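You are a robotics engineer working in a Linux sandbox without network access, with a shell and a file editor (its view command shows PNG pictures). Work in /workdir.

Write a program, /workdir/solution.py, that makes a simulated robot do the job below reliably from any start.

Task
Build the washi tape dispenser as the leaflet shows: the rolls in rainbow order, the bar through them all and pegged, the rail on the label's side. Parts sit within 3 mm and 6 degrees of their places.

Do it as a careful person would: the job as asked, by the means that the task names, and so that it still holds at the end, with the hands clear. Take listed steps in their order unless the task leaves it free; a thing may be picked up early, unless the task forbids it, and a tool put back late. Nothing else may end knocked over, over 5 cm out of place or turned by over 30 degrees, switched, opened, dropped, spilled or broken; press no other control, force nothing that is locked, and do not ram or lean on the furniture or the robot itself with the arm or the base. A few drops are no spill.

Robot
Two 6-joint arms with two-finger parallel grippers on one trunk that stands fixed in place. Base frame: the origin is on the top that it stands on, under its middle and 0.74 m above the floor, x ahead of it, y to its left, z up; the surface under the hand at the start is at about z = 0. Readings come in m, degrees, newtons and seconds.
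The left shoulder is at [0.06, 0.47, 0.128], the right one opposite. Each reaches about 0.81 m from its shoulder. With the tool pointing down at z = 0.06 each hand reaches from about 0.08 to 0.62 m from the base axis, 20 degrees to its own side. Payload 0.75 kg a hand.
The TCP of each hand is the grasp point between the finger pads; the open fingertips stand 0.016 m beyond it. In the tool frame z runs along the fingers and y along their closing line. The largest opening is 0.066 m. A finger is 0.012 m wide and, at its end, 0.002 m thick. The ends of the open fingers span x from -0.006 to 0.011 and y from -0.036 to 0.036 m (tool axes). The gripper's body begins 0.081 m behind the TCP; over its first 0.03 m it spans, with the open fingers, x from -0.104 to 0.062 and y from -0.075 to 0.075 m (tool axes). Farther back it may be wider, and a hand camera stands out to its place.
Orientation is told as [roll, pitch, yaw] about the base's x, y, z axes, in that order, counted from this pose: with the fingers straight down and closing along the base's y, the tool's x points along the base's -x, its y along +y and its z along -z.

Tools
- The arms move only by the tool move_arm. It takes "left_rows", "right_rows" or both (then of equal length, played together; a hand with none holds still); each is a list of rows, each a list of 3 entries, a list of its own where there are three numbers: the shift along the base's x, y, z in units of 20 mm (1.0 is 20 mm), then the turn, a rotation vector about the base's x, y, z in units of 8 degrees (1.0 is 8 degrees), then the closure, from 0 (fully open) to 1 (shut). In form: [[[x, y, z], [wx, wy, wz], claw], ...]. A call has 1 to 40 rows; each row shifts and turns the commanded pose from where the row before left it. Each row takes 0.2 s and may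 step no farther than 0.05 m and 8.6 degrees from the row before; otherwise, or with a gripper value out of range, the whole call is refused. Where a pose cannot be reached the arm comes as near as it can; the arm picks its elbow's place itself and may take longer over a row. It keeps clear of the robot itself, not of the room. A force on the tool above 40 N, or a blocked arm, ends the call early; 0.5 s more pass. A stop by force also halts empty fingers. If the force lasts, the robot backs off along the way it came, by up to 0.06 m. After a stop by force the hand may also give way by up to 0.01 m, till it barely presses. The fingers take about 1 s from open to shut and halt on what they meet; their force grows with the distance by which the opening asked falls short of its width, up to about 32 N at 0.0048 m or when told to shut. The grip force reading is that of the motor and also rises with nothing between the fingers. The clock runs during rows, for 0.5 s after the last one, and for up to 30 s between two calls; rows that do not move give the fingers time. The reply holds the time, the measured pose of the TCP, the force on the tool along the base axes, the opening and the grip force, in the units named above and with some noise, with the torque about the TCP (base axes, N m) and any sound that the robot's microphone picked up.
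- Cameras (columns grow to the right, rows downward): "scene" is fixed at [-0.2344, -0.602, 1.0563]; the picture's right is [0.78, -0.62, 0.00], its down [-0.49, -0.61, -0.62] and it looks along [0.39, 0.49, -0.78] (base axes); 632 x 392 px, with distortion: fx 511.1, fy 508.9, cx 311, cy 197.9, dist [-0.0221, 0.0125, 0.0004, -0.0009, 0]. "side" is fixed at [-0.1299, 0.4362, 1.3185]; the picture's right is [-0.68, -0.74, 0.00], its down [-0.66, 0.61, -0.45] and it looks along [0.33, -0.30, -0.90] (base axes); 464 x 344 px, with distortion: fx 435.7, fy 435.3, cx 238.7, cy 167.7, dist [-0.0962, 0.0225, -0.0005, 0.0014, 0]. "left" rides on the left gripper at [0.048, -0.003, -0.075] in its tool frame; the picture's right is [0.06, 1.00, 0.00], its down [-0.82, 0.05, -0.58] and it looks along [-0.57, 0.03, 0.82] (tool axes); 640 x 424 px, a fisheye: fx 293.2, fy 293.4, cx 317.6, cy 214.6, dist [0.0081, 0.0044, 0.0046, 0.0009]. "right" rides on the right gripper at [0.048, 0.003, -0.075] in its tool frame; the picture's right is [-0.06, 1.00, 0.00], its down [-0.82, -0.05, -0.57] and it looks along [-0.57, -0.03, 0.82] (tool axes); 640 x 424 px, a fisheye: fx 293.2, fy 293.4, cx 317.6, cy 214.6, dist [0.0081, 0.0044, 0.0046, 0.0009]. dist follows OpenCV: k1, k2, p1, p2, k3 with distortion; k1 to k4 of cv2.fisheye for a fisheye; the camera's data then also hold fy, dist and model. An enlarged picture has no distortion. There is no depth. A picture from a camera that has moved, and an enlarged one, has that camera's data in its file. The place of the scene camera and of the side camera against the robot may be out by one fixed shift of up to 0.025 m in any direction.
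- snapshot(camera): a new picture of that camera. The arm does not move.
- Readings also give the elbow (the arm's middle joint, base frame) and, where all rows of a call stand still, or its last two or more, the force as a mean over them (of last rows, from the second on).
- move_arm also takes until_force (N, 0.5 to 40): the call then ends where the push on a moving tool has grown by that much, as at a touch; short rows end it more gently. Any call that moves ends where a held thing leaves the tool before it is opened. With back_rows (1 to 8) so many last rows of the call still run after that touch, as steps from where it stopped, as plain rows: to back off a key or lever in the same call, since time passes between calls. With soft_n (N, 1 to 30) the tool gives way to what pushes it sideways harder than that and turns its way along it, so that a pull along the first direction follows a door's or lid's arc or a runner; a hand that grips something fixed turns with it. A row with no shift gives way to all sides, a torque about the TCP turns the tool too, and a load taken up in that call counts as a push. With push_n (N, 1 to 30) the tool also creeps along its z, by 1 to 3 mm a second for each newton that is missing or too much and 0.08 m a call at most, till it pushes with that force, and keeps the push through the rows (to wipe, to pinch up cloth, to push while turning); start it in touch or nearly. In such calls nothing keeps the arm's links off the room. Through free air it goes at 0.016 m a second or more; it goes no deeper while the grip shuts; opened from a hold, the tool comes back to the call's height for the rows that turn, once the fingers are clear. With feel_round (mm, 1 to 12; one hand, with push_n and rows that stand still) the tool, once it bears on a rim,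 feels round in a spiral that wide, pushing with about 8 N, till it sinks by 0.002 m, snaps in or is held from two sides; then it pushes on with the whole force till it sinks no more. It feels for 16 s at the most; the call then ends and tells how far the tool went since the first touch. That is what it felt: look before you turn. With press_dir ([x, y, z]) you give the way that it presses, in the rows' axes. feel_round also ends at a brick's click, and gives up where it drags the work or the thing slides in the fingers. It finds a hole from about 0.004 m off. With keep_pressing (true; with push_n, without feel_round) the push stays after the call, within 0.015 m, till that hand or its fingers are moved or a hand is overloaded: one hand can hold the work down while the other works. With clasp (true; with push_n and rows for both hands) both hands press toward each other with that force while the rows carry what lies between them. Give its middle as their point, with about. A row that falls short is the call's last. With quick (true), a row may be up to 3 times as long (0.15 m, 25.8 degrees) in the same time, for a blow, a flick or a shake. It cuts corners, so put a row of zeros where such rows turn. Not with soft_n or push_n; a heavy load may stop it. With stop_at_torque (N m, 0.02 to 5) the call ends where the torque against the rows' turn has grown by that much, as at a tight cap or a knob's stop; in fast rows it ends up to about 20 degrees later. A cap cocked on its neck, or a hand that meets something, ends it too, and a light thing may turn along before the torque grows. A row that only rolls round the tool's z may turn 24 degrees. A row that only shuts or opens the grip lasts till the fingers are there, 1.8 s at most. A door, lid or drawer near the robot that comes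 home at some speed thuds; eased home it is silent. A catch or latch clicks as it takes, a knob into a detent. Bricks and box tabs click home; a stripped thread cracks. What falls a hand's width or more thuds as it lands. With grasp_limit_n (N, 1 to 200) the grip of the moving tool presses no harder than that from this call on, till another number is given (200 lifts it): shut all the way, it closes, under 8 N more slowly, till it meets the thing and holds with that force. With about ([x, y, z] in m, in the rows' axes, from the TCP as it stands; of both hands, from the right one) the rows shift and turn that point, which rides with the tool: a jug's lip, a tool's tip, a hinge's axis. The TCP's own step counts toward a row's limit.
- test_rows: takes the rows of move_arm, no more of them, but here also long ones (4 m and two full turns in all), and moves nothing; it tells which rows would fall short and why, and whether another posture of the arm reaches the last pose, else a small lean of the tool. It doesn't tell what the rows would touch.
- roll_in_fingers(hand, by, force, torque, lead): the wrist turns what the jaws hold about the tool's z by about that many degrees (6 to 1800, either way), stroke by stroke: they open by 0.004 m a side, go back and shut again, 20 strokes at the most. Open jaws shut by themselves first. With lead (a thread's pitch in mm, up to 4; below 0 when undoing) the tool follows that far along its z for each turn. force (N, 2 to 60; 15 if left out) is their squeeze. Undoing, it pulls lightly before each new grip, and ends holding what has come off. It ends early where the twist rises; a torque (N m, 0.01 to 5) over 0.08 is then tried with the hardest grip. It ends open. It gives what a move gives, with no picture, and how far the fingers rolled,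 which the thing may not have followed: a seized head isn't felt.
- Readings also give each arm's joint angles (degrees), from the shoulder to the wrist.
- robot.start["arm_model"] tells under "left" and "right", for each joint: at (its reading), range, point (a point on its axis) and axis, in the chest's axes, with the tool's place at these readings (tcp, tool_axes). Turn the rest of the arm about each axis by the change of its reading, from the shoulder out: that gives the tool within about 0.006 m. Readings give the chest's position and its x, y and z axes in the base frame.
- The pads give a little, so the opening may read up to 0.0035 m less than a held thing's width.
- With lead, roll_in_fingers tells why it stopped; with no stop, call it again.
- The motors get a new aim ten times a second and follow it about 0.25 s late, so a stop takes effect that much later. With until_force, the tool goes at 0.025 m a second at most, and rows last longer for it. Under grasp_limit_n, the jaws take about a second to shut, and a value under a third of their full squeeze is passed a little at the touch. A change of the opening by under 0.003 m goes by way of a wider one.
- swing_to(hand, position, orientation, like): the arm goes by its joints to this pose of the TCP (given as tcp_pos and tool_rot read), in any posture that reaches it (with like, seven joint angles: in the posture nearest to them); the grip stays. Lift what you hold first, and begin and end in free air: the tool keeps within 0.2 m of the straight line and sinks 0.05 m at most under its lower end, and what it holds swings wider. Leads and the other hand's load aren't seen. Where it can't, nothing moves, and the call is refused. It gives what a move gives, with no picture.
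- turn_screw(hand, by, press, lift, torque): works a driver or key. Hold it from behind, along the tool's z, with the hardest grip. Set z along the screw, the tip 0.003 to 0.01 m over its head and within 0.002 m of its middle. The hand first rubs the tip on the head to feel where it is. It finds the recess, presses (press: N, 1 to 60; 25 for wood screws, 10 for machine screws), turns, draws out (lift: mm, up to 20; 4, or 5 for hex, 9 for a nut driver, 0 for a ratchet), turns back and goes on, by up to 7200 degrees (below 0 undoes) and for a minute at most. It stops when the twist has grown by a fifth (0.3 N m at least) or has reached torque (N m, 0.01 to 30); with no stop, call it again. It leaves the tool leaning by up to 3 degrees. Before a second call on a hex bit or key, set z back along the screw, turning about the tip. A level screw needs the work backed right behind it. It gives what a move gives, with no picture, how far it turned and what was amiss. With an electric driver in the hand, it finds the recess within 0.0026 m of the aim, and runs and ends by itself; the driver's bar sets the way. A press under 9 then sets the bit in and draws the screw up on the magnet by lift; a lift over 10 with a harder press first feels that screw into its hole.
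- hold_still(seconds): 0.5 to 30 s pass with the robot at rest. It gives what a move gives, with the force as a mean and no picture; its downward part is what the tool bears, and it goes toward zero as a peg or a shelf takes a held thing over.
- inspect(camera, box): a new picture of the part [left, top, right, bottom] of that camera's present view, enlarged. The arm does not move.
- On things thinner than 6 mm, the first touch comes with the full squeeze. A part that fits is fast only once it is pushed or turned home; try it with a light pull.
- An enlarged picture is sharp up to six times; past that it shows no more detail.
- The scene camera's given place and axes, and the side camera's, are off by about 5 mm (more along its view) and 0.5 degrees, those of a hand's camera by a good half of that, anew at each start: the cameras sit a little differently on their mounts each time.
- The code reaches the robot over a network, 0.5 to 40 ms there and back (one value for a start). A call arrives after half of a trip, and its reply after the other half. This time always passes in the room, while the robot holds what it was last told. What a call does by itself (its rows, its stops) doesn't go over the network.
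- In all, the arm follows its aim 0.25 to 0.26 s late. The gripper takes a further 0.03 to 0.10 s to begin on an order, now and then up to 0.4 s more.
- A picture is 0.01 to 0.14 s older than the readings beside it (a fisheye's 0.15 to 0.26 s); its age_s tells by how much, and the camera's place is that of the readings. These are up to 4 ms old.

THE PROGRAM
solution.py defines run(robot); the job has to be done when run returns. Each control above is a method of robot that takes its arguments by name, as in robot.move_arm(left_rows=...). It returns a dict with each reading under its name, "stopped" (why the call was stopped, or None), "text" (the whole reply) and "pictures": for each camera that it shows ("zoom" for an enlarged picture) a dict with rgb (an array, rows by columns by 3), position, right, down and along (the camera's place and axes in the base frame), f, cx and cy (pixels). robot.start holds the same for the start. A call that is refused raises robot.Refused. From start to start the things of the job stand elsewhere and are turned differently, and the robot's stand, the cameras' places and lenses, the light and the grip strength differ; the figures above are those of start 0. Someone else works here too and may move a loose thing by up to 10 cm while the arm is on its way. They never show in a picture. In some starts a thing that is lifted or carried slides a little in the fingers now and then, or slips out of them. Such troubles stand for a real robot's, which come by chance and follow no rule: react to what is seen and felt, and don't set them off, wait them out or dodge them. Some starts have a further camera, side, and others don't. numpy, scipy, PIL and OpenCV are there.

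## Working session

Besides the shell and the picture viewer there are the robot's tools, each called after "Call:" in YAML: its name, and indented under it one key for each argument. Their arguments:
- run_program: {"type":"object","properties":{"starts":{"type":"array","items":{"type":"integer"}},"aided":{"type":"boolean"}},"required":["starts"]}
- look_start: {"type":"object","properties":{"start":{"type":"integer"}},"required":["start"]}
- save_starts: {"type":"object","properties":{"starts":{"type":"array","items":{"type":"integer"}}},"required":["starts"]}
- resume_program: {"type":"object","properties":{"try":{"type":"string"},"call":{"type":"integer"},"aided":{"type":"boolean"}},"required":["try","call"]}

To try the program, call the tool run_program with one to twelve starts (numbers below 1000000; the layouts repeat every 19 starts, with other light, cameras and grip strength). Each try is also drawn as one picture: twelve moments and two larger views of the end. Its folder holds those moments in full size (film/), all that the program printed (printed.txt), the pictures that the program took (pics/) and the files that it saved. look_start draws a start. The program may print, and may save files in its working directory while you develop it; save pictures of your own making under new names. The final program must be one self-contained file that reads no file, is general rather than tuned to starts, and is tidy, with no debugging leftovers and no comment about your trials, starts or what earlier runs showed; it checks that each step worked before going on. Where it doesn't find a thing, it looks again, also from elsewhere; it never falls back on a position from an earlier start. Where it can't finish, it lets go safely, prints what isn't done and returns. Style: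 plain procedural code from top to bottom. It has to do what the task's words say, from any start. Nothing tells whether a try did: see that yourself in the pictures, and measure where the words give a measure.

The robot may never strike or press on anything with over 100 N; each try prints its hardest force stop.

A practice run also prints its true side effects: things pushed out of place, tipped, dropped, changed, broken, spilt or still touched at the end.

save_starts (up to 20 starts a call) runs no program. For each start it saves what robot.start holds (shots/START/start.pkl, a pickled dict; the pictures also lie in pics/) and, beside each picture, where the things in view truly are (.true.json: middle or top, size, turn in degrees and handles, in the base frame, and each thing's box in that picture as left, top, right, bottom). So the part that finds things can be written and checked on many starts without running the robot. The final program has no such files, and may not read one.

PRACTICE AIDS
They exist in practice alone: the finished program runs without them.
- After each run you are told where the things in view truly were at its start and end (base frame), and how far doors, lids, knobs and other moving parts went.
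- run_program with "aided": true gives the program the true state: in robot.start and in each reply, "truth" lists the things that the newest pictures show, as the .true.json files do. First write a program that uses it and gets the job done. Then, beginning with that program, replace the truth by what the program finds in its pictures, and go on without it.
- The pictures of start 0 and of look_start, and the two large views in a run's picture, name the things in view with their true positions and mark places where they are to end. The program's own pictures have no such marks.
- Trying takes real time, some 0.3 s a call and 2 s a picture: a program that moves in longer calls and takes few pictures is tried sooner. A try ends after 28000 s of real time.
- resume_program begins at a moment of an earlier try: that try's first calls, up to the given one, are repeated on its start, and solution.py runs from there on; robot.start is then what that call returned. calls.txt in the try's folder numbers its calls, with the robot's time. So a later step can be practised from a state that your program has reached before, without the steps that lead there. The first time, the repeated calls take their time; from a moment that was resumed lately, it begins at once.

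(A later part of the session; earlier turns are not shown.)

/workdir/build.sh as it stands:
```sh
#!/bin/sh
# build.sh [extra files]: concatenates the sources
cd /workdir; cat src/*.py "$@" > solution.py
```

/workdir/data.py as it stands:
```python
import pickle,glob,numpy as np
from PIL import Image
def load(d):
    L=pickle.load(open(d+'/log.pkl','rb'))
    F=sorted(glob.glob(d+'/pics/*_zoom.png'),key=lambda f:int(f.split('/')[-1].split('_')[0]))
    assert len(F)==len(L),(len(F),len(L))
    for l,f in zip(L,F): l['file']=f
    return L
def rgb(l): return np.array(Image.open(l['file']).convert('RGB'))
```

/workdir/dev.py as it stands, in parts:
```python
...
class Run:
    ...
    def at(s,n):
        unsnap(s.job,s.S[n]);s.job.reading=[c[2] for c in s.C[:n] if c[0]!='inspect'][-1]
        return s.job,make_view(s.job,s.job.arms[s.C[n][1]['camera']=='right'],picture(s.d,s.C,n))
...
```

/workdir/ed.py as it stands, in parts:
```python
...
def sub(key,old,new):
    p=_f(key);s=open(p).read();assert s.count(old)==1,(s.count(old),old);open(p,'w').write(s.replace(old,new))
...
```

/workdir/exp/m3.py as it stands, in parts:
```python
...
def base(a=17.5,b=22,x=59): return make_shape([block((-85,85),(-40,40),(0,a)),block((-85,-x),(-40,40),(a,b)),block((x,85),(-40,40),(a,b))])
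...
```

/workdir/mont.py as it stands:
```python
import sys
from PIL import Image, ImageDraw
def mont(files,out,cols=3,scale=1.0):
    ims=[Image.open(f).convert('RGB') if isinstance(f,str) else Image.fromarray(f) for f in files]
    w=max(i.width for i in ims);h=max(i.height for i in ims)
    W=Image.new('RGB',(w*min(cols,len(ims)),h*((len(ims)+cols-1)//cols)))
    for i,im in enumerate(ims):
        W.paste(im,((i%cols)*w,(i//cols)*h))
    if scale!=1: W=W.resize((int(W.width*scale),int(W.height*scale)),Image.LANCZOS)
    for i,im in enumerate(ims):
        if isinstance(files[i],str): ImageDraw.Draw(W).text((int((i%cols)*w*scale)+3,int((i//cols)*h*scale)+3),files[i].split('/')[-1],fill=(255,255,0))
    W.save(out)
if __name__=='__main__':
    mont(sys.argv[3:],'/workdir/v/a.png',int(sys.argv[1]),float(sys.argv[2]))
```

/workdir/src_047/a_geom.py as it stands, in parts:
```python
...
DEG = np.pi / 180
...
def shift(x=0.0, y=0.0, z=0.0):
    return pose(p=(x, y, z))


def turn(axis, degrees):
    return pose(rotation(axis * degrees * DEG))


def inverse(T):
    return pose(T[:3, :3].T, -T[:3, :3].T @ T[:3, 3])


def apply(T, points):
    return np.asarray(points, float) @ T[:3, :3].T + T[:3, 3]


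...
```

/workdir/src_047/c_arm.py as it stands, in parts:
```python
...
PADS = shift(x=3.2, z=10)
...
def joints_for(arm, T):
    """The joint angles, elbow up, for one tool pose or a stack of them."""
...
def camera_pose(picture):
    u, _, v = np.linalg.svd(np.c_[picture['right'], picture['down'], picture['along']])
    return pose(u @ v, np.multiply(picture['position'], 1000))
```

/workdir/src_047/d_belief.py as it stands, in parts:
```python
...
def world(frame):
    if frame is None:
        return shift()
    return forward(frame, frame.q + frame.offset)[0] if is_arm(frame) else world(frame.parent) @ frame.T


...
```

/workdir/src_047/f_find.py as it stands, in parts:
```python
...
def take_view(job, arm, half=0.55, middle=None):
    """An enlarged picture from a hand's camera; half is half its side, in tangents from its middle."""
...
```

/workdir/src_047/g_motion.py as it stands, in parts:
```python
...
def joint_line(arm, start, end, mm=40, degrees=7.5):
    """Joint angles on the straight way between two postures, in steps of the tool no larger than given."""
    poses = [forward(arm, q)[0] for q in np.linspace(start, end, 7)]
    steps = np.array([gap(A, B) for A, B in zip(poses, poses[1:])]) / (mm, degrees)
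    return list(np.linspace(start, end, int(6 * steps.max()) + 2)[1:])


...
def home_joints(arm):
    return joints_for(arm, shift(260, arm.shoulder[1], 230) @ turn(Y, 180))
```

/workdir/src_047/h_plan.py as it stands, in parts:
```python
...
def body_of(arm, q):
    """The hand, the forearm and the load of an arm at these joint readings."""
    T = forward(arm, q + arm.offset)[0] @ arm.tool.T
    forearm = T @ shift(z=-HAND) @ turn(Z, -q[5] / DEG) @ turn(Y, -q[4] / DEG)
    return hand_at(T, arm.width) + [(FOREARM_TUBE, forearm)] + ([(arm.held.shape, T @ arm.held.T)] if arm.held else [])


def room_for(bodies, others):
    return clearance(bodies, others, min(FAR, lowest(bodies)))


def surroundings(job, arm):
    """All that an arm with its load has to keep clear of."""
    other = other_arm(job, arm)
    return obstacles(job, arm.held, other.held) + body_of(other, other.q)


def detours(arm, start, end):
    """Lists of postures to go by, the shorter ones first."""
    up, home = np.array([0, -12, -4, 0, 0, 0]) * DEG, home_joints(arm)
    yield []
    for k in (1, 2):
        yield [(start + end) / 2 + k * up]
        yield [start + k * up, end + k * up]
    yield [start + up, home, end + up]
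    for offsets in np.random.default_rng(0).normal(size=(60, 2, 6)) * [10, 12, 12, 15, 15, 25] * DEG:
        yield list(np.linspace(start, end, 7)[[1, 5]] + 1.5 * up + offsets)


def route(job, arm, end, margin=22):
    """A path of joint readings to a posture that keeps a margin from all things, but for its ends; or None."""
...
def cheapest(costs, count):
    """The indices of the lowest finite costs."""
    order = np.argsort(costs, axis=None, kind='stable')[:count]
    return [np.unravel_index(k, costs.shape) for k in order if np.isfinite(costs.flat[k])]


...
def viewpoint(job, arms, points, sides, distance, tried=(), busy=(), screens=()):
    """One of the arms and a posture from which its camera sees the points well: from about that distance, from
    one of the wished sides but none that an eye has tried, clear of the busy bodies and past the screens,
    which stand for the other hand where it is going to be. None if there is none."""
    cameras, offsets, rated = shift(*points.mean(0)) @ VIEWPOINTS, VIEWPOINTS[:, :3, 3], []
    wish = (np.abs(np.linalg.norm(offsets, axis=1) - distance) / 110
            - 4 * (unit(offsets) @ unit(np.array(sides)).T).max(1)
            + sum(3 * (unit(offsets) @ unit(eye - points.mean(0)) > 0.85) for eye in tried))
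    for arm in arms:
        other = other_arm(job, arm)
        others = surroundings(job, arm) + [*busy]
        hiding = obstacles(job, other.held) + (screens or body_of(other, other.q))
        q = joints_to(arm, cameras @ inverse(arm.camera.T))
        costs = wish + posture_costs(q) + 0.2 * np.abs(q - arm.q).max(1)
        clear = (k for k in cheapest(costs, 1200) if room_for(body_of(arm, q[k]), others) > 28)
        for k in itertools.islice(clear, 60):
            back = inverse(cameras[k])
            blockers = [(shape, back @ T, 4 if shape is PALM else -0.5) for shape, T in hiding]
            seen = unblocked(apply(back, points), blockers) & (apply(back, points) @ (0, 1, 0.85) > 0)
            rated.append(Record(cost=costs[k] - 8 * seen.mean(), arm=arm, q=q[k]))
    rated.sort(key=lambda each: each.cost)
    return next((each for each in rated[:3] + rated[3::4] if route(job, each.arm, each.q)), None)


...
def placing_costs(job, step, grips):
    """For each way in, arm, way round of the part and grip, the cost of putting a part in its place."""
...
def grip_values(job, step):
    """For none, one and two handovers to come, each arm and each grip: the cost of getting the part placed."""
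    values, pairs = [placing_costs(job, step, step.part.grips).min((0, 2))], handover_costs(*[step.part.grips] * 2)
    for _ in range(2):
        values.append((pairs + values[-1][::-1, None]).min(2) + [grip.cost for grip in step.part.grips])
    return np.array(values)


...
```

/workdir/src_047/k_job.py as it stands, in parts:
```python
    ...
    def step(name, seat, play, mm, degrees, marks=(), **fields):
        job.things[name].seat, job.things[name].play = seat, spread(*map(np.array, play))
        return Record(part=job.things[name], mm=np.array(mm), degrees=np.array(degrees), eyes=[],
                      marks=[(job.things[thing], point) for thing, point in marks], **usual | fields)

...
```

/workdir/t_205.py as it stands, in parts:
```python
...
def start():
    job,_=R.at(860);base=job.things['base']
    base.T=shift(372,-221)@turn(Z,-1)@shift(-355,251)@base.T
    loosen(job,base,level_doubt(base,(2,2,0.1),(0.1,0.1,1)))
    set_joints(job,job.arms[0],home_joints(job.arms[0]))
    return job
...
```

```bash
cd /workdir && cat exp/rec.py; echo ------; cat exp/dbg.py; echo -----; cat mkres.py; echo ----; cat exp/r1.py exp/r2.py; cat lg.sh; ls exp
```

```text
import pickle, time
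class Recorder:
    """logs every call and reply (without pixels) for replay"""
    def __init__(s,robot):
        s.robot=robot;s.start=robot.start;s.Refused=robot.Refused;s.f=open('calls.pkl','wb');s.n=0;s.truth={}
        s.dump('start',{},robot.start)
    def dump(s,name,kw,r):
        pickle.dump((name,kw,{k:({c:{a:b for a,b in p.items() if a!='rgb'} for c,p in v.items()} if k=='pictures' else v) for k,v in r.items()}),s.f);s.f.flush()
    def __getattr__(s,name):
        def call(**kw):
            r=getattr(s.robot,name)(**kw);s.n+=1;s.dump(name,kw,r);s.last=r;return r
        return call
------


import traceback
np.set_printoptions(precision=1,suppress=True,linewidth=220)
DBG=Record(job=None,log=None,states=None,depth=0,quiet=0)
def log(*a):
    j=DBG.job;print(f"{j.robot.n:4d} {j.reading['clock']:5.0f}"+' '*DBG.depth,*a,file=DBG.log,flush=True)
def s6(v): return np.r_[v[:3],v[3:]/DEG]
def snap(job):
    ix={id(f):k for k,f in enumerate(job.frames)}
    return np.float32(job.cov),[{k:(ix.get(id(v)) if k in('parent','held') else v) for k,v in vars(f).items() if k in('T','parent','held','q','offset','width','table','found','known','astray','seated','drag','grip','claw')} for f in job.frames],job.fixtures.get('leaflet',(0,None))[1]
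def hook(name,before=None,after=None):
    f=globals()[name]
    def g(*a,**k):
        if before: log(name,before(*a,**k))
        DBG.depth+=1;t=time.process_time()
        try: r=f(*a,**k)
        except Setback as e:
            if not hasattr(e,'told'): e.told=1;log('SETBACK',e)
            raise
        finally: DBG.depth-=1
        m=after(r,*a,**k) if after else None
        t=time.process_time()-t
        if m is not None: log(name,'->',m,'[%.0fs]'%t if t>3 else '')
        return r
    globals()[name]=g
def _job(r,robot):
    DBG.job=r;DBG.log=open('log.txt','w');DBG.states=open('states.pkl','wb')
def _view(v,job,arm,*a,**k):
    v.n=job.robot.n;pickle.dump((v.n,snap(job)),DBG.states);DBG.states.flush()
_tracks=tracks
def tracks(job,views,thing):
    fits=[];o=[]
    for v in views:
        recall(job,v);A=relative(job,thing,v.arm.camera)[0];f=_tracks(job,[v],thing);fits+=f
        o.append(f'{v.arm.side[0]}{v.n}:'+('s%.2f c%.2f L%.0f d%.1f/%.1f'%(f[0].support,f[0].colour,f[0].length,*gap(A,f[0].T)) if f else '-'))
    if len(views)<5 and DBG.quiet<2 and not (DBG.quiet and thing.name!='base' and all(map(is_good,fits))): log('see',thing.name,*o)
    return fits
_follow_base=follow_base
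def follow_base(*a):
    DBG.quiet=1
    try: _follow_base(*a)
    finally: DBG.quiet=0
hook('wiggle',lambda j,s,*a:'%.1f'%short_of(s),lambda r,j,s,*a:'%.1f'%short_of(s))
def gtxt(g): return f'pad{apply(g.T,PADS[:3,3])} z{g.T[:3,2]} y{g.T[:3,1]}'
def err(arm,goal,point):
    T=world(arm.tool);return np.r_[apply(T@inverse(goal),point)-point,rotvec(T[:3,:3]@goal[:3,:3].T)/DEG]
hook('make_job',after=_job);hook('take_view',after=_view)
hook('mount',lambda job,s:s.part.name,lambda r,job,s:f'DONE {s.part.name}')
_mount=mount
def mount(job,s):
    if not s.part.seated: _mount(job,s)
hook('find',after=lambda r,job,v,t:f'{t.name} {world(t)[:3,3]} z{world(t)[:3,2]}' if r else f'{t.name} NO')
hook('choose_twin',after=lambda r,job,v,t:None if r else f'{t.name} UNSURE')
hook('take_hold',lambda job,a,t,g:f'{a.side} {t.name} {gtxt(g)} q{joints_to(a,world(t)@g.T)/DEG}',lambda r,job,a,t,g:f'width {a.width:.1f}')
hook('check_hold',after=lambda r,job,a,v:f'w{a.width:.1f} off{s6(step_of(inverse(PADS)@a.held.T@a.grip.T@PADS))}')
hook('settle',after=lambda r,job,a,g,p,*x,**k:f'{err(a,g,p)}' if r else None)
hook('slide',after=lambda r,job,a,g,*x,**k:f'{err(a,g,g[:3,3])}')
hook('watch',after=lambda r,job,s,*a:f'{s6(off_seat(s))}'+('' if all(r) else f' {r}'))
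hook('fit_in',lambda job,s,a:f'{a.side} {gtxt(present_grip(a))} q{joints_to(a,tool_for(s,0))/DEG}')
hook('grip_values',after=lambda r,*a:r.min(2).ravel());hook('first_grip',after=lambda r,*a:'');hook('search',lambda j,t:t.name)
hook('put_down',lambda j,a:a.side);hook('base_shift',after=lambda r,*a:r and f'{s6(step_of(inverse(r[2][0])@r[2][-1]))}');hook('pass_gate',lambda j,s,a,g:g)
hook('post_watcher',after=lambda r,job,s,a:apply(inverse(world(s.base)),s.eyes[-1])-s.part.seat[:3,3] if len(a)>1 else 'NONE');hook('gives_way',after=lambda r,job,s,a,gate,out,aside:f'{r} {out} {short_of(s):.1f} {aside}');hook('look_over',lambda *a:'',lambda r,job,S:'\n'+'\n'.join(f'{DBG.job.robot.n} 0 {s.part.name} {s.part.seated} {s6(off_seat(s))}' for s in S))
_run=run
def run(robot):
    try: _run(Recorder(robot))
    except Exception: print(traceback.format_exc()[-700:])
hook('gauge_depth',after=lambda r,j,s:s6(off_seat(s)));hook('drag_bar',lambda j,s,a,g,mm:f'{s.part.name} {a.side} {mm:.1f}');hook('rides_high',after=lambda r,j,s,v:f'{s.part.name} {r} {short_of(s):.1f}')
_lose=lose;_restore=restore_belief;_gauge=gauge_depth;_put=put_frame
def put_frame(job,f,*a):
    if getattr(DBG,'g',0): DBG.quiet=2
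    _put(job,f,*a)
def gauge_depth(*a):
    DBG.g=1
    try: _gauge(*a)
    finally: DBG.g=DBG.quiet=0
hook('tap',lambda j,s,*a:'%.1f'%short_of(s),lambda r,j,s,*a:'%.1f'%short_of(s))
hook('rides_high',after=lambda r,j,s,v:f'{s.part.name} {s6(off_seat(s))}' if r else None)
_look_over=look_over
def look_over(job,S):
    if not all(s.checked for s in S): _look_over(job,S)
-----
# mkres.py run call : exp/res.py with the belief at that call, for resume_program
from dev import *
import base64,zlib
R=Run(sys.argv[1]);n=int(sys.argv[2]);st=R.S[max(k for k in R.S if k<=n)]
aims={s:read_pose(R.C[0][2],s) for s in('left','right')};claws={s:0. for s in aims}
for name,kw,r in R.C[1:n+1]:
    if name=='swing_to': aims[kw['hand']]=read_pose({'a_tcp_pos':kw['position'],'a_tool_rot':kw['orientation']},'a')
    if name=='move_arm':
        for s in aims:
            for m,w,c in kw.get(s+'_rows',[]): aims[s]=pose(rotation(np.array(w)*8*DEG)@aims[s][:3,:3],aims[s][:3,3]+20*np.array(m));claws[s]=c
            if r['stopped'] and s+'_rows' in kw: aims[s]=read_pose(r,s)
b=base64.b85encode(zlib.compress(pickle.dumps((R.C[0][2],st,aims,claws))))
open('exp/res.py','w').write(f'''

import base64,zlib
def resumed(robot):
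    start,st,aims,claws=pickle.loads(zlib.decompress(base64.b85decode({b!r})))
    robot=Recorder(robot);now=robot.start;robot.start=start;robot.f.seek(0);robot.f.truncate();robot.dump('start',{{}},start);job=make_job(robot);steps=steps_of(job)
    job.cov=np.float64(st[0]);job.cov+=1e-6*np.diag(np.diag(job.cov))
    for f,d in zip(job.frames,st[1]): vars(f).update({{k:(None if v is None else job.frames[v]) if k in('parent','held') else v for k,v in d.items()}})
    if st[2] is not None: job.fixtures['leaflet']=(LEAFLET,st[2])
    for a in job.arms: a.aim=aims[a.side];a.claw=claws[a.side]
    take_reading(job,robot.hold_still(seconds=0.5))
    return job,steps
def truth(job,*names):
    T=job.robot.snapshot(camera='scene')['truth'];base=next((t for t in T if 'base' in t['name']),getattr(job,'tb',None));job.tb=base
    return [(t['name'].split()[-1],apply(turn(Z,-base['yaw']),1000*np.subtract(t['centre'],[*base['centre'][:2],0])).round(1).tolist(),t['tilt']) for t in T if t['name'].split()[-1] in names]
''')
----


def run(robot):
    try:
        job,steps=resumed(robot);base=job.things['base']
        base.T=MOVE@base.T
        loosen(job,base,level_doubt(base,(1,1,0.1),(0.1,0.1,0.7)))
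        for a in job.arms: reset_aim(job,a);a.claw=0.;a.way_out=None
        prepare(job)
        for work in [w for st in (steps[:11],steps) for w in 5*[(centre_bar,st),*((mount,s) for s in st),(look_over,st)]]:
            if not persist(job,*work): break
        persist(job,clear_hands);print([s.part.seated for s in steps])
    except Exception: print(traceback.format_exc()[-700:])
MOVE=shift()
def prepare(job): miss_thing(job,job.things['second peg'])
#!/bin/sh
# lg.sh run from to [exclude-regex]
awk -v a=$2 -v b=$3 '$1>=a && $1<=b' runs/*$1/log.txt | grep -Ev "${4:-^$}" | sed -E 's/ +/ /g; s/\[ /[/g; s/ \]/]/g' | cut -d' ' -f2,4- | cut -c1-170
basefit.pkl
c1.py
cheeks.py
dbg.py
e1.py
e2.py
e3.py
e4.py
e5.py
e6.py
e7.py
f1.py
f2.py
f3.py
f4.py
lib0.py
limit.py
m1.py
m2.py
m3.py
m4.py
m5.py
m6.py
m7.py
noroll.py
probe.py
probe2.py
r1.py
r2.py
rec.py
res.py
s1.py
sab.py
v0.py
x1.py
```

```bash
cd /workdir && cat dev.py | head -80; python3 ed.py go_home make_job; grep -n "fixtures" src/*.py | cut -c1-200; ls runs/047_start345/pics | tail -12
```

```text
import glob,sys,pickle,time
import os
for f in sorted(glob.glob('/workdir/%s/*.py'%os.environ.get('SRC','src'))): exec(compile(open(f).read(),f,'exec'))
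from PIL import Image
from mont import mont
from data import load,rgb
np.set_printoptions(precision=2,suppress=True,linewidth=200)
def draw_edges(job,view,things=None,scale=1,crop=None,gain=1):
    im=cv2.resize(np.uint8(np.clip(view.rgb*gain,0,255)),None,fx=scale,fy=scale,interpolation=cv2.INTER_CUBIC)
    for th in things if things is not None else found_things(job):
        e=visible_edges(view,th,relative(job,th,view.arm.camera)[0],blockers_of(job,view,th) if th.at is not None else [])
        for u,s in zip(e.pixels,e.outline): cv2.circle(im,tuple(np.round(((u+.5)*scale-.5)*16).astype(int).tolist()),10,(255,0,255) if s else (0,255,255),-1,cv2.LINE_AA,4)
    return im
def old_job(d):
    n=int(d.split('start')[1]);start=pickle.load(open(f'/workdir/shots/{n}/start.pkl','rb'))
    job=make_job(Record(start=start));L=[l for l in load(d) if l['cam'] in('left','right')];V=[]
    for l in L:
        for a in job.arms: a.q=joints_for(a,read_pose(l['read'],a.side))
        v=make_view(job,job.arms[l['cam']=='right'],dict(l['pic'],rgb=rgb(l)));v.l=l;V.append(v)
    for a in job.arms: a.table=table_tone([v for v in V if v.arm is a])
    return job,V
def old_attend(job,v):
    for a,q in zip(job.arms,v.joints): set_joints(job,a,q);a.width=1000*v.l['read'][a.side+'_gripper_width']
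def calls(d):
    out=[];f=open(d+'/calls.pkl','rb')
    while True:
        try: out.append(pickle.load(f))
        except Exception: return out
def picfile(d,C,i): return sorted(glob.glob(d+'/pics/*_zoom.png'),key=lambda f:int(f.split('/')[-1].split('_')[0]))[sum(c[0]=='inspect' for c in C[:i])]
def picture(d,C,i): return dict(C[i][2]['pictures']['zoom'],rgb=np.array(Image.open(picfile(d,C,i)).convert('RGB')))
def survey_job(d):
    C=calls(d);job=make_job(Record(start=C[0][2]));V=[];job.truth={}
    for i,(n,kw,r) in enumerate(C):
        if len(V)>19: break
        if n=='move_arm': take_reading(job,r)
        if n=='inspect':
            V.append(make_view(job,job.arms[kw['camera']=='right'],picture(d,C,i)));V[-1].reading=job.reading;V[-1].n=i
        for t in r.get('truth') or []: job.truth[t['name'],tuple(t['centre'])]=t
    for a in job.arms: a.table=table_tone([v for v in V[:16] if v.arm is a])
    return job,V
TN={'roll':'dotted tape roll','holder':None,'bar':'spindle bar','cheek':'end cheek','rail':'notched rail','base':'dispenser base','rest':None,'peg':'lock peg','leaflet':None}
def truth_of(truths,th):
    name=TN[th.name.split()[-1]] or th.name;p=apply(world(th),th.shape.middle)
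    c=[t for t in truths if t['name']==name]
    if not c: return None,None
    t=min(c,key=lambda t:np.linalg.norm(np.array(t['centre'])*1000-p));return t,p-np.array(t['centre'])*1000
def snap(job):
    ix={id(f):k for k,f in enumerate(job.frames)}
    return np.float32(job.cov),[{k:(ix.get(id(v)) if k in('parent','held') else v) for k,v in vars(f).items() if k in('T','parent','held','q','offset','width','table','found','known','astray','sag','grip','claw')} for f in job.frames],job.fixtures.get('leaflet',(0,None))[1]
def s6(v): return np.r_[v[:3],v[3:]/DEG]
def unsnap(job,st):
    job.cov=np.float64(st[0]);job.cov+=1e-6*np.diag(np.diag(job.cov))
    for f,d in zip(job.frames,st[1]): vars(f).update({k:(None if v is None else job.frames[v]) if k in('parent','held') else v for k,v in d.items()})
    if st[2] is not None: job.fixtures['leaflet']=(LEAFLET,st[2])
class Run:
    def __init__(s,d):
        s.d=d=sorted(glob.glob(f'/workdir/runs/*{d}'))[-1];s.C=calls(d);s.S={};f=open(d+'/states.pkl','rb')
        while True:
            try: n,st=pickle.load(f);s.S[n]=st
            except Exception: break
        s.job=make_job(Record(start=s.C[0][2]));s.steps=steps_of(s.job)
    def at(s,n):
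        unsnap(s.job,s.S[n]);s.job.reading=[c[2] for c in s.C[:n] if c[0]!='inspect'][-1]
        return s.job,make_view(s.job,s.job.arms[s.C[n][1]['camera']=='right'],picture(s.d,s.C,n))
def wrap(a): return (a+np.pi)%(2*np.pi)-np.pi
def go_home(job, arm):
    if not arm.held:
        arm.claw = 0.0
    if np.abs(arm.q - home_joints(arm)).max() > 5 * DEG:
        travel(job, arm, home_joints(arm))

def make_job(robot):
    start = robot.start
    job = Record(robot=robot, reading=start, cov=np.zeros((0, 0)), frames=[], arms=[], things={},
                 palette=make_palette(), fixtures={'mast': (MAST, shift())})
    for side in ('left', 'right'):
        shoulder = 1000 * np.add(start['arm_model'][side]['point'][1], start['chest position'])
        T = read_pose(start, side)
        arm = add_frame(job, np.diag(np.array([1.2, 1.2, 1.2, 2.5, 2.5, 2.5]) * DEG) ** 2, side=side, parent=None,
                        shoulder=shoulder, offset=np.zeros(6), width=OPENING, claw=0.0, drag=np.zeros((2, 6)),
                        lens=start['pictures'][side], table=None, held=None, grip=None, way_out=None,
                        number=len(job.arms))
        arm.q, arm.aim = joints_for(arm, T), T
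        arm.tool = add_frame(job, BEND, parent=arm, T=shift())
        arm.camera = add_frame(job, spread(3, 0.25), parent=arm.tool, T=inverse(T) @ camera_pose(arm.lens))
        job.arms.append(arm)
        job.fixtures[side] = (SHOULDER, shift(*shoulder[:2]))
    for name, kind in kinds_of_things().items():
        job.things[name] = add_frame(job, 0, name=name, parent=None, T=shift(), seat=shift(), found=False,
                                     known=False, astray=False, seated=False, tried=[], **vars(kind))
    return job

src/d_belief.py:21:                 palette=make_palette(), fixtures={'mast': (MAST, shift())})
src/d_belief.py:33:        job.fixtures[side] = (SHOULDER, shift(*shoulder[:2]))
src/e_vision.py:66:    blockers += [(shape, to_camera @ T, 8) for shape, T in job.fixtures.values()]
src/f_find.py:193:    hidden = covered_by(view, alike, 3) | covered_by(view, job.fixtures.values(), 20 if thing.top_only else 5)
src/f_find.py:281:    job.fixtures['leaflet'] = (LEAFLET, T)
src/h_plan.py:10:    return [(thing.shape, world(thing)) for thing in things] + [*job.fixtures.values(), (WALL, shift())]
735_zoom.json
735_zoom.png
736_zoom.json
736_zoom.png
739_zoom.json
739_zoom.png
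742_zoom.json
742_zoom.png
745_zoom.json
745_zoom.png
748_zoom.json
748_zoom.png
```

```bash
cd /workdir && cat runs/047_start345/pics/748_zoom.json | head -c 600; echo; grep -n "MAST\|SHOULDER\b\|WALL\|JOINT_LOW\|FOREARM_TUBE" src/a*.py src/b*.py src/c*.py | cut -c1-220; ls runs/047_start345/pics | grep -v zoom | tail -5
cat > t1.py <<'E'
import json,glob,numpy as np
fs=sorted(glob.glob('runs/047_start345/pics/*_zoom.json'),key=lambda f:int(f.split('/')[-1].split('_')[0]))
for f in fs[-40:]:
    d=json.load(open(f));print(f.split('/')[-1],np.round(np.array(d['position'])*1000),np.round(d['along'],2))
E
./py t1.py | awk 'NR%2==0'
```

```text
{"position": [0.3551, -0.2804, 0.1894], "right": [0.2533, 0.9231, -0.2895], "down": [0.7914, -0.0257, 0.6108], "along": [0.5564, -0.3838, -0.737], "f": 433.2, "cx": 325.8, "cy": 378.2, "age_s": 0.171}
src/b_parts.py:36:WALL = make_shape([block((690, 800), (-900, 900), (0, 900))], pitch=900)
src/c_arm.py:6:JOINT_LOW = np.array([-170, -85, 14, -150, 15, -166]) * DEG
src/c_arm.py:18:FOREARM_TUBE = make_shape([block((-30, 30), (-30, 30), (-FOREARM, 0))], pitch=15)
src/c_arm.py:19:MAST = make_shape([turned((48, 0), (48, 40), (38, 110), corners=12),
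src/c_arm.py:22:SHOULDER = make_shape([turned((100, 0), (100, 12), corners=12), turned((70, 12), (70, 170), corners=12)], pitch=10)
src/c_arm.py:57:    return forward(arm, np.clip(q + lead + DROOP * levers, JOINT_LOW - 3 * DEG, JOINT_HIGH + 3 * DEG))[0]
src/c_arm.py:62:    return np.minimum(q - JOINT_LOW, JOINT_HIGH - q).min(-1) / DEG
000_right.png
000_scene.json
000_scene.png
000_side.json
000_side.png
621_zoom.json [338. 123. 194.] [-0.28 -0.38 -0.88]
627_zoom.json [386.   1. 180.] [-0.53  0.38 -0.75]
641_zoom.json [  51. -154.  174.] [ 0.81  0.42 -0.41]
647_zoom.json [  51. -154.  121.] [ 0.8   0.41 -0.43]
653_zoom.json [  52. -154.  124.] [ 0.8   0.43 -0.42]
658_zoom.json [  52. -154.  124.] [ 0.79  0.43 -0.42]
668_zoom.json [  54. -155.  120.] [ 0.78  0.44 -0.44]
676_zoom.json [  50. -152.  111.] [ 0.82  0.42 -0.39]
679_zoom.json [  50. -152.  111.] [ 0.82  0.42 -0.39]
686_zoom.json [  54. -149.  126.] [ 0.8   0.39 -0.46]
690_zoom.json [  54. -148.  127.] [ 0.8   0.39 -0.46]
693_zoom.json [-205.   -5.  214.] [ 0.79 -0.05 -0.62]
705_zoom.json [-205.   -5.  214.] [ 0.79 -0.05 -0.61]
718_zoom.json [-205.   -5.  213.] [ 0.79 -0.05 -0.61]
723_zoom.json [-206.   -6.  213.] [ 0.79 -0.05 -0.61]
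727_zoom.json [-206.   -6.  213.] [ 0.79 -0.05 -0.61]
731_zoom.json [-206.   -6.  213.] [ 0.79 -0.05 -0.61]
736_zoom.json [-206.   -6.  212.] [ 0.79 -0.05 -0.61]
742_zoom.json [ 248. -182.  221.] [-0.13  0.2  -0.97]
748_zoom.json [ 355. -280.  189.] [ 0.56 -0.38 -0.74]
```

```bash
cd /workdir && sed -n 15,24p src/c_arm.py && python3 - <<'E'
from ed import *
sub('h',"""    yield [start + up, home, end + up]
""","""    yield [start + up, home, end + up]
    for k in (1, 0):
        yield [start + k * up, np.r_[start[0], home[1:]], np.r_[end[0], home[1:]], end + k * up]
""")
E
cat > t1.py <<'E'
from dev import *
import json
R=Run('044_start304');job,v=R.at(max(R.S))
for t in job.things.values(): t.found=False
d=json.load(open('runs/047_start345/pics/736_zoom.json'))
L,Rr=job.arms
for a in job.arms: a.held=None;a.width=66
Rr.q=home_joints(Rr);L.q=joints_for(L,camera_pose(d)@inverse(L.camera.T));print(L.q/DEG,home_joints(L)/DEG,room_for(body_of(L,L.q),surroundings(job,L)))
_d=detours
def detours(*a):
    global K
    for K,x in enumerate(_d(*a)): yield x
for m in (22,8):
    t=time.time();p=route(job,L,home_joints(L),m);print(m,p is not None,K,time.time()-t)
s=L.q;h=home_joints(L)
for leg in ((s,np.r_[s[0],h[1:]]),(np.r_[s[0],h[1:]],h),(s,h)):
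    print([round(room_for(body_of(L,q),surroundings(job,L))) for q in joint_line(L,*leg,20)])
E
./py t1.py
```

```text
                                     block((-16, 16), (6.5 * s, 28 * s), [-81])])], pitch=2) for s in BOTH}
PALM = make_shape([block((-24, 24), (-75, 75), (-112, -81)), block((20, 63), (-18, 18), (-100, -68)),
                   block((-112, -20), (-25, 25), (-160, -102)), block((-40, 32), (-36, 36), (-235, -100))], pitch=8)
FOREARM_TUBE = make_shape([block((-30, 30), (-30, 30), (-FOREARM, 0))], pitch=15)
MAST = make_shape([turned((48, 0), (48, 40), (38, 110), corners=12),
                   np.vstack([circle(38, 110, 12), circle(42, 520, 12, (-160, 0))]),
                   block((-220, -50), (-55, 55), (520, 780))], pitch=10)
SHOULDER = make_shape([turned((100, 0), (100, 12), corners=12), turned((70, 12), (70, 170), corners=12)], pitch=10)
SHOULDER_ZONE = make_shape([turned((111, 0), (111, 90), corners=24), turned((60, 90), (60, 170), corners=12)], pitch=8)

[-133.42   53.37   58.03   73.6    96.26  109.76] [  0.   -19.04 106.62   0.    92.43   0.  ] 30.0Traceback (most recent call last):
  File "/workdir/t1.py", line 14, in <module>
    t=time.time();p=route(job,L,home_joints(L),m);print(m,p is not None,K,time.time()-t)
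                                                                        ^
NameError: name 'K' is not defined
```

```bash
cd /workdir && sed -i 's/^for m in (22,8):/import dev;dev.detours=detours\nfor m in (22,8):/' t1.py && ./py t1.py
```

```text
[-133.42   53.37   58.03   73.6    96.26  109.76] [  0.   -19.04 106.62   0.    92.43   0.  ] 30.0
22 False 67 0.24251985549926758
8 True 7 0.08335542678833008
[29, 24, 20, 24, 28, 30, 30, 30, 30, 30, 30, 30, 30, 30, 30, 30, 30, 30, 30, 30]
[30, 30, 30, 30, 30, 30, 30, 30, 30, 30, 30, 30, 30, 30, 30, 30, 30, 30, 30, 30, 30, 30, 30, 30]
[20, 3, -16, -35, -35, -29, -20, -12, -14, -15, -7, -29, -31, -31, -29, -34, -18, -5, 10, 22, 30, 30, 30, 30, 30, 30, 30, 30, 30, 30, 30, 30, 30, 30, 30, 30, 30, 30, 30, 30, 30, 30, 30, 30, 30, 30, 30, 30, 30, 30, 30, 30, 30, 30, 30, 30, 30, 30, 30, 30]
```

```bash
cd /workdir && python3 - <<'E'
from ed import *
sub('h',"""    wish = (np.abs(np.linalg.norm(offsets, axis=1) - distance) / 110
""","""    wish = (np.abs(np.linalg.norm(offsets, axis=1) - distance) / 110 + np.maximum(-40 - cameras[:, 0, 3], 0) / 30
""")
sub('h',"""    which stand for the other hand where it is going to be. None if there is none.""","""    which stand for the other hand where it is going to be; rather not from behind the mast. Or None.""")
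E
cat exp/limit.py; cat > exp/stop.py <<'E'


_pd=put_down
def put_down(job,arm):
    if arm.held.name=='bar':
        take_view(job,arm,apply(world(arm.tool),40*Z),70)
        raise RuntimeError('stop')
    _pd(job,arm)
E
python3 ed.py take_view views_of; ./build.sh exp/rec.py exp/dbg.py exp/stop.py
```

```text
def run(robot):
  try:
    job,steps=resumed(robot);step=steps[9];arm=next(a for a in job.arms if a.held);arms=[arm,other_arm(job,arm)]
    watch(job,step,arms)
    for limit,a,outs in LIMITS:
        a=np.array(a);slide(job,arm,tool_for(step,19,a));T0=step.part.T
        take_reading(job,job.robot.move_arm(grasp_limit_n=limit,**{arm.side+'_rows':rows_to(arm,[arm.aim]*2)}))
        print('limit',limit,arm.width,job.reading[arm.side+'_finger_force'])
        line_up(job,step,arms,14,a)
        print(' lined',s6(off_seat(step)),'slid',s6(step_of(inverse(T0)@step.part.T)))
        for out in outs+[19]:
            slide(job,arm,tool_for(step,out,a),4,free=False);seen=watch(job,step,arms)
            print(' ',out,s6(off_seat(step))[:3],'slid',s6(step_of(inverse(T0)@step.part.T)),seen,arm.width,[(n,p[0],p[2]) for n,p,t in truth(job,'cheek','bar')])
  except Exception: print(traceback.format_exc()[-900:])
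LIMITS=[(1,(-3.8,0,0),[10]),(1,(0,3.5,0),[10]),(1,(-3.8,0,0),[10,8,6])]
def take_view(job, arm, half=0.55, middle=None):
    """An enlarged picture from a hand's camera; half is half its side, in tangents from its middle."""
    lens = arm.lens
    x, y = (0, -1) if middle is None else middle
    y = max(min(y, 0.86 - half), half - 0.88)
    rays = np.array([[[x - half, y], [x + half, y]]], float)
    K = np.array([[lens['f'], 0, lens['cx']], [0, lens['fy'], lens['cy']], [0, 0, 1]])
    ends = cv2.fisheye.distortPoints(rays, K, np.array(lens['dist'], float))[0]
    box = [ends[0, 0], ends[:, 1].mean() - 10, ends[1, 0], ends[:, 1].mean() + 10]
    reply = job.robot.inspect(camera=arm.side, box=[round(value) for value in box])
    return make_view(job, arm, reply['pictures']['zoom'])

def views_of(job, arms, spot, reach):
    """Once the arms are at rest, their views of what lies within reach of a spot."""
    take_reading(job, job.robot.hold_still(seconds=0.5))
    views = []
    for arm in arms:
        x, y, z = apply(inverse(world(arm.camera)), spot)
        views.append(take_view(job, arm, np.clip(reach / abs(z), 0.2, 0.9), np.clip((x / z, y / z), -0.6, 0.6)))
    return views
```

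```bash
cd /workdir && sed -i 's/take_view(job,arm,apply(world(arm.tool),40\*Z),70)/take_view(job,arm)/' exp/stop.py && ./build.sh exp/rec.py exp/dbg.py exp/stop.py
```

```text
(no output)
```

Call:
run_program:
  starts: [347]
  aided: true

```text
start 347: the program ran to its end; ended at 938 s after 715 calls; force stops 0; side effects: none; picture: runs/048_start347/film.png
truly, at the start (base frame, m): dispenser base middle [0.226, 0.023, 0.015], turned -160.0 degrees; dotted tape roll middle [0.189, 0.238, 0.029], turned -179.0 degrees; dotted tape roll middle [0.185, 0.388, 0.029], turned -179.0 degrees; dotted tape roll middle [0.191, 0.138, 0.029], turned -179.0 degrees; dotted tape roll middle [0.188, 0.288, 0.029], turned -179.0 degrees; dotted tape roll middle [0.19, 0.188, 0.029], turned -179.0 degrees; dotted tape roll middle [0.186, 0.338, 0.029], turned -179.0 degrees; end cheek middle [0.391, 0.241, 0.035], turned -81.0 degrees; lock peg middle [0.344, -0.065, 0.006], turned -73.0 degrees; end cheek middle [0.4, 0.187, 0.035], turned -81.0 degrees; lock peg middle [0.288, 0.423, 0.006], turned 41.0 degrees; spindle bar middle [0.106, -0.198, 0.018], turned -116.0 degrees; notched rail middle [0.153, -0.221, 0.016], turned -116.0 degrees; parts holder middle [0.403, 0.167, 0.011], turned -81.0 degrees; leaflet middle [0.593, 0.095, 0.133], turned -96.0 degrees; roll holder middle [0.187, 0.263, 0.007], turned -89.0 degrees
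truly, at the end (base frame, m): dispenser base middle [0.225, 0.024, 0.015], turned -149.0 degrees; dotted tape roll middle [0.266, 0.048, 0.033], turned 121.0 degrees; dotted tape roll middle [0.25, 0.039, 0.033], turned 121.0 degrees; dotted tape roll middle [0.233, 0.028, 0.033], turned 121.0 degrees; dotted tape roll middle [0.217, 0.019, 0.033], turned 121.0 degrees; dotted tape roll middle [0.199, 0.01, 0.033], turned -59.0 degrees; dotted tape roll middle [0.183, 0.001, 0.033], turned -59.0 degrees; end cheek middle [0.168, -0.009, 0.037], turned -149.0 degrees; lock peg middle [0.292, 0.065, 0.041], turned 40.0 degrees; end cheek middle [0.281, 0.059, 0.037], turned -149.0 degrees; lock peg middle [0.156, -0.016, 0.041], turned -138.0 degrees; spindle bar middle [0.224, 0.024, 0.038], turned -149.0 degrees; notched rail middle [0.213, 0.044, 0.063], turned 31.0 degrees; roll holder middle [0.19, 0.264, 0.007], turned -88.0 degrees; bar rest middle [0.13, -0.209, 0.007], turned -116.0 degrees; parts holder middle [0.402, 0.171, 0.011], turned -81.0 degrees
The dispenser is built.
```

```bash
cd /workdir && grep -n "base_shift\|mount bar\|DONE bar\|grip_values\|take_hold .* bar\|fit_in" runs/048_start347/log.txt | sed -E 's/ +/ /g' | cut -c1-200 | grep -A8 "base_shift\|mount bar" | head -30; cat > t1.py <<'E'
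from dev import *
R=Run('048_start347')
import re
n=[int(l.split()[0]) for l in open(R.d+'/log.txt') if 'mount bar' in l][0]
job,v=R.at(max(k for k in R.S if k<=n));base=job.things['base'];step=R.steps[8];bar=step.part
print(base.T[:3,3],np.degrees(np.arctan2(base.T[1,0],base.T[0,0])))
for t in job.things.values():
    if 'holder' in t.name: print(t.name,world(t)[:3,3])
print(job.fixtures['leaflet'][1][:3,3])
T0=base.T.copy()
for d in ((0,0,0),(1,14,-4),(1,-1,-11),(1,18,0),(1,18,2),(1,14,-2),(1,14,-6)):
    base.T=shift(*d[:2])@T0@turn(Z,d[2])
    c=placing_costs(job,step,bar.grips);print(d,c.min((2,3)).ravel(),np.isfinite(c).sum((2,3)).ravel(),grip_values(job,step).min(2).ravel())
    for w,a,k,n in cheapest(c,4): g=bar.grips[n];print('   ',w,a,k,c[w,a,k,n].round(2),apply(g.T,PADS[:3,3]),g.T[:3,2],g.T[:3,1])
E
./py t1.py
```

```text
20: 35 58 base_shift -> [ 0. 0. 0. 0. 0. 13.] [18s]
34: 57 112 grip_values -> [0. 0.1 4.1 4. 8. 8.1] 
48: 69 126 fit_in left pad[-0. 0.8 17.4] z[ 0. 0. -1.] y[-1. 0. -0.] q[-61.7 38.1 72.2 -0.1 68.9 0.4]
88: 108 170 grip_values -> [0. 0. 4. 4. 8. 8.] 
101: 123 191 fit_in left pad[ 0. -0.6 17.9] z[-0. 0. -1.] y[-1. 0. 0.] q[-77.8 42.2 65.1 1.3 71.7 -16.5]
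140: 158 229 grip_values -> [0.6 0.6 4.6 4.6 8.6 8.6] 
154: 170 246 fit_in left pad[-0.3 -0.1 -0.7] z[ 1. 0. -0.2] y[0. 1. 0.] q[-70.4 41.2 72.2 14.6 69.6 75.9]
186: 193 272 grip_values -> [0.8 0.8 4.8 4.8 8.9 8.9] 
200: 206 292 fit_in left pad[ 0.5 -0. -0. ] z[ 0.9 -0. -0.5] y[ 0. 1. -0.] q[-78.8 46.9 67. 28.7 78.5 63.5]
--
468: 402 525 mount bar
471: 408 535 grip_values -> [ 3.8 inf inf 7.8 11.8 inf] 
473: 409 538 take_hold left bar pad[-83. 0. 0.] z[ 0.3 0. -1. ] y[0. 1. 0.] q[-79.3 59.1 42.7 -9.6 66.2 42.5]
485: 423 555 fit_in left pad[-82.8 0.2 -1.2] z[ 0.3 0. -1. ] y[-0. 1. 0.] q[-53.6 38.7 75.5 -16.2 66.4 104.5]
558: 489 624 mount -> DONE bar [14s]
562: 495 636 grip_values -> [ 1.7 inf inf 7.7 12.7 inf] 
574: 509 657 grip_values -> [ 1.7 inf inf 7.7 12.7 inf] 
587: 527 682 fit_in left pad[-0. 0.1 10.6] z[ 0.3 0. -1. ] y[ 0. -1. -0.] q[-52.1 38.1 74.6 -18.8 69. -73.1]
675: 576 740 grip_values -> [ 1.3 1.3 7.4 7.4 12.5 12.5] 
[226.9   24.47   0.3 ] -148.78170859205983
roll holder [189.46 265.06  -0.01]
parts holder [404.86 168.34  -0.09]
[596.34  96.17   0.  ]
(0, 0, 0) [ inf  inf 3.74  inf] [0 0 8 0] [ 3.74   inf   inf  7.74 11.74   inf]
    1 0 1 3.74 [-83.   0.   0.] [0.26 0.   0.97] [-0. -1.  0.]
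    1 0 2 3.74 [83.  0.  0.] [-0.26  0.    0.97] [0. 1. 0.]
    1 0 3 3.74 [83.  0.  0.] [-0.26  0.   -0.97] [ 0. -1. -0.]
    1 0 0 3.74 [-83.   0.   0.] [ 0.26  0.   -0.97] [0. 1. 0.]
(1, 14, -4) [inf inf inf inf] [0 0 0 0] [inf inf inf inf inf inf]
(1, -1, -11) [inf inf inf inf] [0 0 0 0] [inf inf inf inf inf inf]
(1, 18, 0) [ inf  inf 3.65  inf] [0 0 8 0] [ 3.65   inf   inf  7.65 11.65   inf]
    1 0 1 3.65 [-83.   0.   0.] [0.26 0.   0.97] [-0. -1.  0.]
    1 0 2 3.65 [83.  0.  0.] [-0.26  0.    0.97] [0. 1. 0.]
    1 0 3 3.65 [83.  0.  0.] [-0.26  0.   -0.97] [ 0. -1. -0.]
    1 0 0 3.65 [-83.   0.   0.] [ 0.26  0.   -0.97] [0. 1. 0.]
(1, 18, 2) [ inf  inf 1.94  inf] [0 0 8 0] [1.94  inf  inf 5.94 9.94  inf]
    1 0 1 1.94 [-83.   0.   0.] [0.26 0.   0.97] [-0. -1.  0.]
    1 0 3 1.94 [83.  0.  0.] [-0.26  0.   -0.97] [ 0. -1. -0.]
    1 0 0 1.94 [-83.   0.   0.] [ 0.26  0.   -0.97] [0. 1. 0.]
    1 0 2 1.94 [83.  0.  0.] [-0.26  0.    0.97] [0. 1. 0.]
(1, 14, -2) [inf inf inf inf] [0 0 0 0] [inf inf inf inf inf inf]
(1, 14, -6) [inf inf inf inf] [0 0 0 0] [inf inf inf inf inf inf]
```

```bash
cd /workdir && cat src/b_parts.py | cut -c1-200
```

```text
# ---------------------------------------------------------------- the things of the job (mm)

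RAINBOW = ('red', 'orange', 'yellow', 'green', 'blue', 'violet')
BOTH = (-1, 1)
HALF_TURNS = [turn(axis, 180) for axis in (X, Y, Z)]

POCKET_PITCH, CHEEK_X, HOLE_X = 19.15, 66.2, 79.1
BASE = make_shape(
    [block((-85, 85), (-39.8, 39.8), (7.4, 8))]
    + [block((-59, 59), (17.6 * s, 39.8 * s), (8, 19)) for s in BOTH]
    + [block((a * s, b * s), (-39.8, 39.8), (8, 23)) for s in BOTH for a, b in ((59, 61.7), (70.7, 85))]
    + [block((61.7 * s, 70.7 * s), (30.6 * t, 39.8 * t), (8, 23)) for s in BOTH for t in BOTH]
    + [np.vstack([block((-1.45, 1.45), (-14, 14), (8, 25.5)), block((-0.4, 0.4), (-14, 14), [29])])
       + X * k * POCKET_PITCH for k in range(-3, 4)])
CHEEK = make_shape(
    [block((-4, 4), (-30, 30), (-28.4, 20.8))] + [block((-4, 4), y, (20.8, 28.9)) for y in ((-30, -25.3), (-20, 30))],
    [(block([4 * s], (-7, 7), (-3.7, 6.4))[[0, 1, 3, 2]], X * s) for s in BOTH], pitch=2)
ROLL = make_shape([turned((21, -7.5), (21, 7.5), corners=48)], [(circle(16, 7.5 * s), Z * s) for s in BOTH])
BAR = make_shape(
    [np.vstack([block((-85.6, 85.6), (-5.9, 5.9), (-3.9, 3.9)), block((-91, 91), (-3.8, 3.8), (-2.1, 2.1))])],
    [(circle(3.1, 3.9 * t, 16, (HOLE_X * s, 0)), Z * t) for s in BOTH for t in BOTH], pitch=2)
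PEG = make_shape([turned((6.4, 0), (6.4, 10.8), (4, 13), corners=24),
                  turned((2.35, 0), (2.35, -10.4), (1.1, -14), corners=24)], pitch=1.5)
RAIL = make_shape([block((-80, 80), (-2, 2), (-5, 10))]
                  + [block(x, (-2, 2), (-10, -5)) for x in ((-80, -71), (-61.7, 61.7), (71, 80))])
BAR_REST = make_shape(
    [block((-70, 70), (-45, 45), (0, 6))]
    + [block((40 * s, 50 * s), y, (6, 13.8)) for s in BOTH for y in ((-40, -12), (15.7, 23.5), (28.5, 36.5))])
PARTS_HOLDER = make_shape([block((-105, 105), (-35, 35), (0, 6))]
                          + [block(x, (-35, 35), (6, 22)) for x in ((-105, -80), (-70, -25), (-15, 105))])
ROLL_HOLDER = make_shape([block((-150, 150), (-30, 30), (0, 7))]
                         + [block((-150, 150), (15 * s, 30 * s), (7, 14)) for s in BOTH], pitch=5)
LEAFLET = make_shape([np.vstack([block((-210, 210), (-96, 96), [0]), block((-210, 210), [0], [265])])], pitch=10)
WALL = make_shape([block((690, 800), (-900, 900), (0, 900))], pitch=900)

# Each material's colour as ln(R/G), ln(B/G) and ln(G), less the table's: the means, then the deviations.
MATERIALS = {
    'table': ((0, 0, -0.15), (0.04, 0.045, 0.4)),
    'black': ((0.13, 0.15, -1.5), (0.07, 0.08, 0.5)),
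    'white': ((0.17, 0.13, 0.3), (0.06, 0.06, 0.35)),
    'dark wood': ((0.44, -0.08, -0.98), (0.13, 0.12, 0.42)),
    'light wood': ((0.32, -0.18, 0.05), (0.07, 0.08, 0.4)),
    'brass': ((0.37, -0.65, -0.15), (0.12, 0.3, 0.5)),
    'red': ((0.94, 0.01, -0.6), (0.18, 0.1, 0.45)),
    'orange': ((0.6, -0.54, -0.15), (0.11, 0.19, 0.42)),
    'yellow': ((0.3, -0.66, 0.13), (0.06, 0.2, 0.42)),
    'green': ((-0.23, -0.32, -0.08), (0.12, 0.11, 0.45)),
    'blue': ((-0.19, 0.52, -0.3), (0.17, 0.15, 0.45)),
    'violet': ((0.44, 0.6, -0.52), (0.1, 0.17, 0.45)),
}


def make_kind(shape, material, rests, grips=(), same=(), twins=(), yaws=180, top_only=False, home=None, face=0.3 * Z):
    """rests: how it may lie, as (pose, doubt in height, doubt in tilt); same, twins: turns that leave it quite
    or nearly alike; yaws: the turn about the vertical after which it looks alike; home: its holder;
    face: the slant, in its own axes, from which it is best examined."""
    grips = [grip for grip in grips if clearance(hand_at(grip.T, grip.width + 3), [(shape, shift())], 1) > 0.8]
    return Record(shape=shape, material=material, rests=rests, grips=grips, same=[shift(), *same], twins=[*twins],
                  yaws=yaws, top_only=top_only, home=home, face=face, is_part=len(rests) > 1, is_round=len(same) > 4,
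                  rough=spread(0.1, 0.1) if grips else spread(1.5, 0.7))


def grips_round(axis, point, width, short, cost=0.0, spins=(0,)):
    """Tool poses that close along an axis through a point, from all sides; the pads stay short of the point."""
    across = pose(np.c_[np.roll(axis, -1), axis, np.roll(axis, 1)], point)
    return [Record(T=turn(Z, spin) @ across @ turn(Y, side) @ turn(Z, flip) @ shift(z=-short) @ inverse(PADS),
                   width=width, cost=cost) for spin in spins for side in range(0, 360, 15) for flip in (0, 180)]


def kinds_of_things():
    over, flat, spins = turn(Y, 90), [(shift(), 0.1, 0.1)], range(0, 180, 15)
    all_round = [turn(Z, a) for a in range(0, 360, 15)]
    kinds = {'base': make_kind(BASE, 'dark wood', flat, grips_round(X, (0, 0, 23), 41.2, 0))}
    roll = make_kind(
        ROLL, None, [(shift(z=29) @ over, 1, 1.5), (shift(z=21), 3, 3)]
        + [(shift(z=26) @ turn(Y, 35 * s), 4, 20) for s in BOTH],
        grips_round(Y, (0, 0, 0), 42, 0, 0, spins) + grips_round(Y, (0, 0, 0), 42, 3.5, 3, spins)
        + grips_round(Z, (0, 0, 0), 15, 19.5, 3),
        same=all_round[1:] + [T @ HALF_TURNS[0] for T in all_round], home='roll holder')
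    kinds |= {colour + ' roll': Record(**vars(roll) | {'material': colour}) for colour in RAINBOW}
    kinds['roll holder'] = make_kind(ROLL_HOLDER, 'light wood', flat, top_only=True)
    kinds['bar'] = make_kind(
        BAR, 'light wood', [(T, 0.3, 0.3) for T in (shift(z=18), shift(z=4), shift(z=6) @ turn(X, 90))],
        [grip for x in (-83, -30, 30, 83) for grip in grips_round(Y, (x, 0, 0), 12, 0)]
        + [grip for x in (-84, -50, 0, 50, 84) for grip in grips_round(Y, (x, 0, 0), 12, 3, abs(x) / 10)]
        + [grip for x in (-87, 0, 87) for grip in grips_round(Z, (x, 0, 0), 8, 2, 1 + abs(x) / 10)],
        same=HALF_TURNS, home='bar rest')
    for grip in kinds['bar'].grips:
        camera_looks_away = grip.T[0, 0] * grip.T[0, 3] < -40
        grip.cost += 4 * camera_looks_away
    kinds['first cheek'] = kinds['second cheek'] = make_kind(
        CHEEK, 'light wood', [(shift(z=35), 1, 1), (shift(z=4) @ over, 0.3, 0.5)]
        + [(shift(z=22) @ turn(Y, 55 * s), 8, 15) for s in BOTH],
        grips_round(X, (0, 0, 0), 8, 18) + grips_round(Y, (0, 0, 0), 60, 3, 4) + grips_round(Z, (0, 0, 0), 58, 3, 3),
        twins=[turn(X, a) @ turn(Z, b) for a in (0, 90, 180, 270) for b in (0, 180)][1:],
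        home='parts holder', face=0.8 * X)
    kinds['parts holder'] = make_kind(PARTS_HOLDER, 'dark wood', flat, twins=HALF_TURNS[2:])
    kinds['bar rest'] = make_kind(BAR_REST, 'dark wood', flat, twins=HALF_TURNS[2:])
    kinds['rail'] = make_kind(
        RAIL, 'white', [(shift(z=16), 0.3, 1), (shift(z=2) @ turn(X, 90), 0.2, 0.2)],
        [grip for x in (-27, 0, 27) for grip in grips_round(Y, (x, 0, 0), 4, 1, abs(x) / 15)]
        + [grip for x in (-82, *range(-78, 79, 26), 82)
           for grip in grips_round(Z, (x, 0, 0), 20, 4.7, 3 + (x / 45) ** 2 + 12 * (abs(x) > 80))],
        same=HALF_TURNS[2:], twins=HALF_TURNS[:1], top_only=True, home='bar rest', face=0.3 * Y)
    for grip in kinds['rail'].grips:
        camera_misses_top = abs(grip.T[0, 2]) > 0.8 or grip.T[2, 2] > 0.3
        grip.cost += 6 * camera_misses_top
    kinds['first peg'] = kinds['second peg'] = make_kind(
        PEG, 'brass', [(shift(z=z) @ turn(Y, tilt), 0.5, 3) for z, tilt in ((6.5, 90), (13, 180), (13, 144), (14, 0))]
        + [(shift(z=11) @ turn(Y, tilt), 4, 15) for tilt in (50, 120)],
        grips_round(Y, (0, 0, 6.5), 13, 3.5, 0, spins) + grips_round(Y, (0, 0, -9), 5, 2.5, 1, spins)
        + grips_round(Z, (0, 0, -0.5), 27, 3.5, 4),
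        same=all_round[1:], yaws=360, face=0.8 * Y)
    return kinds
```

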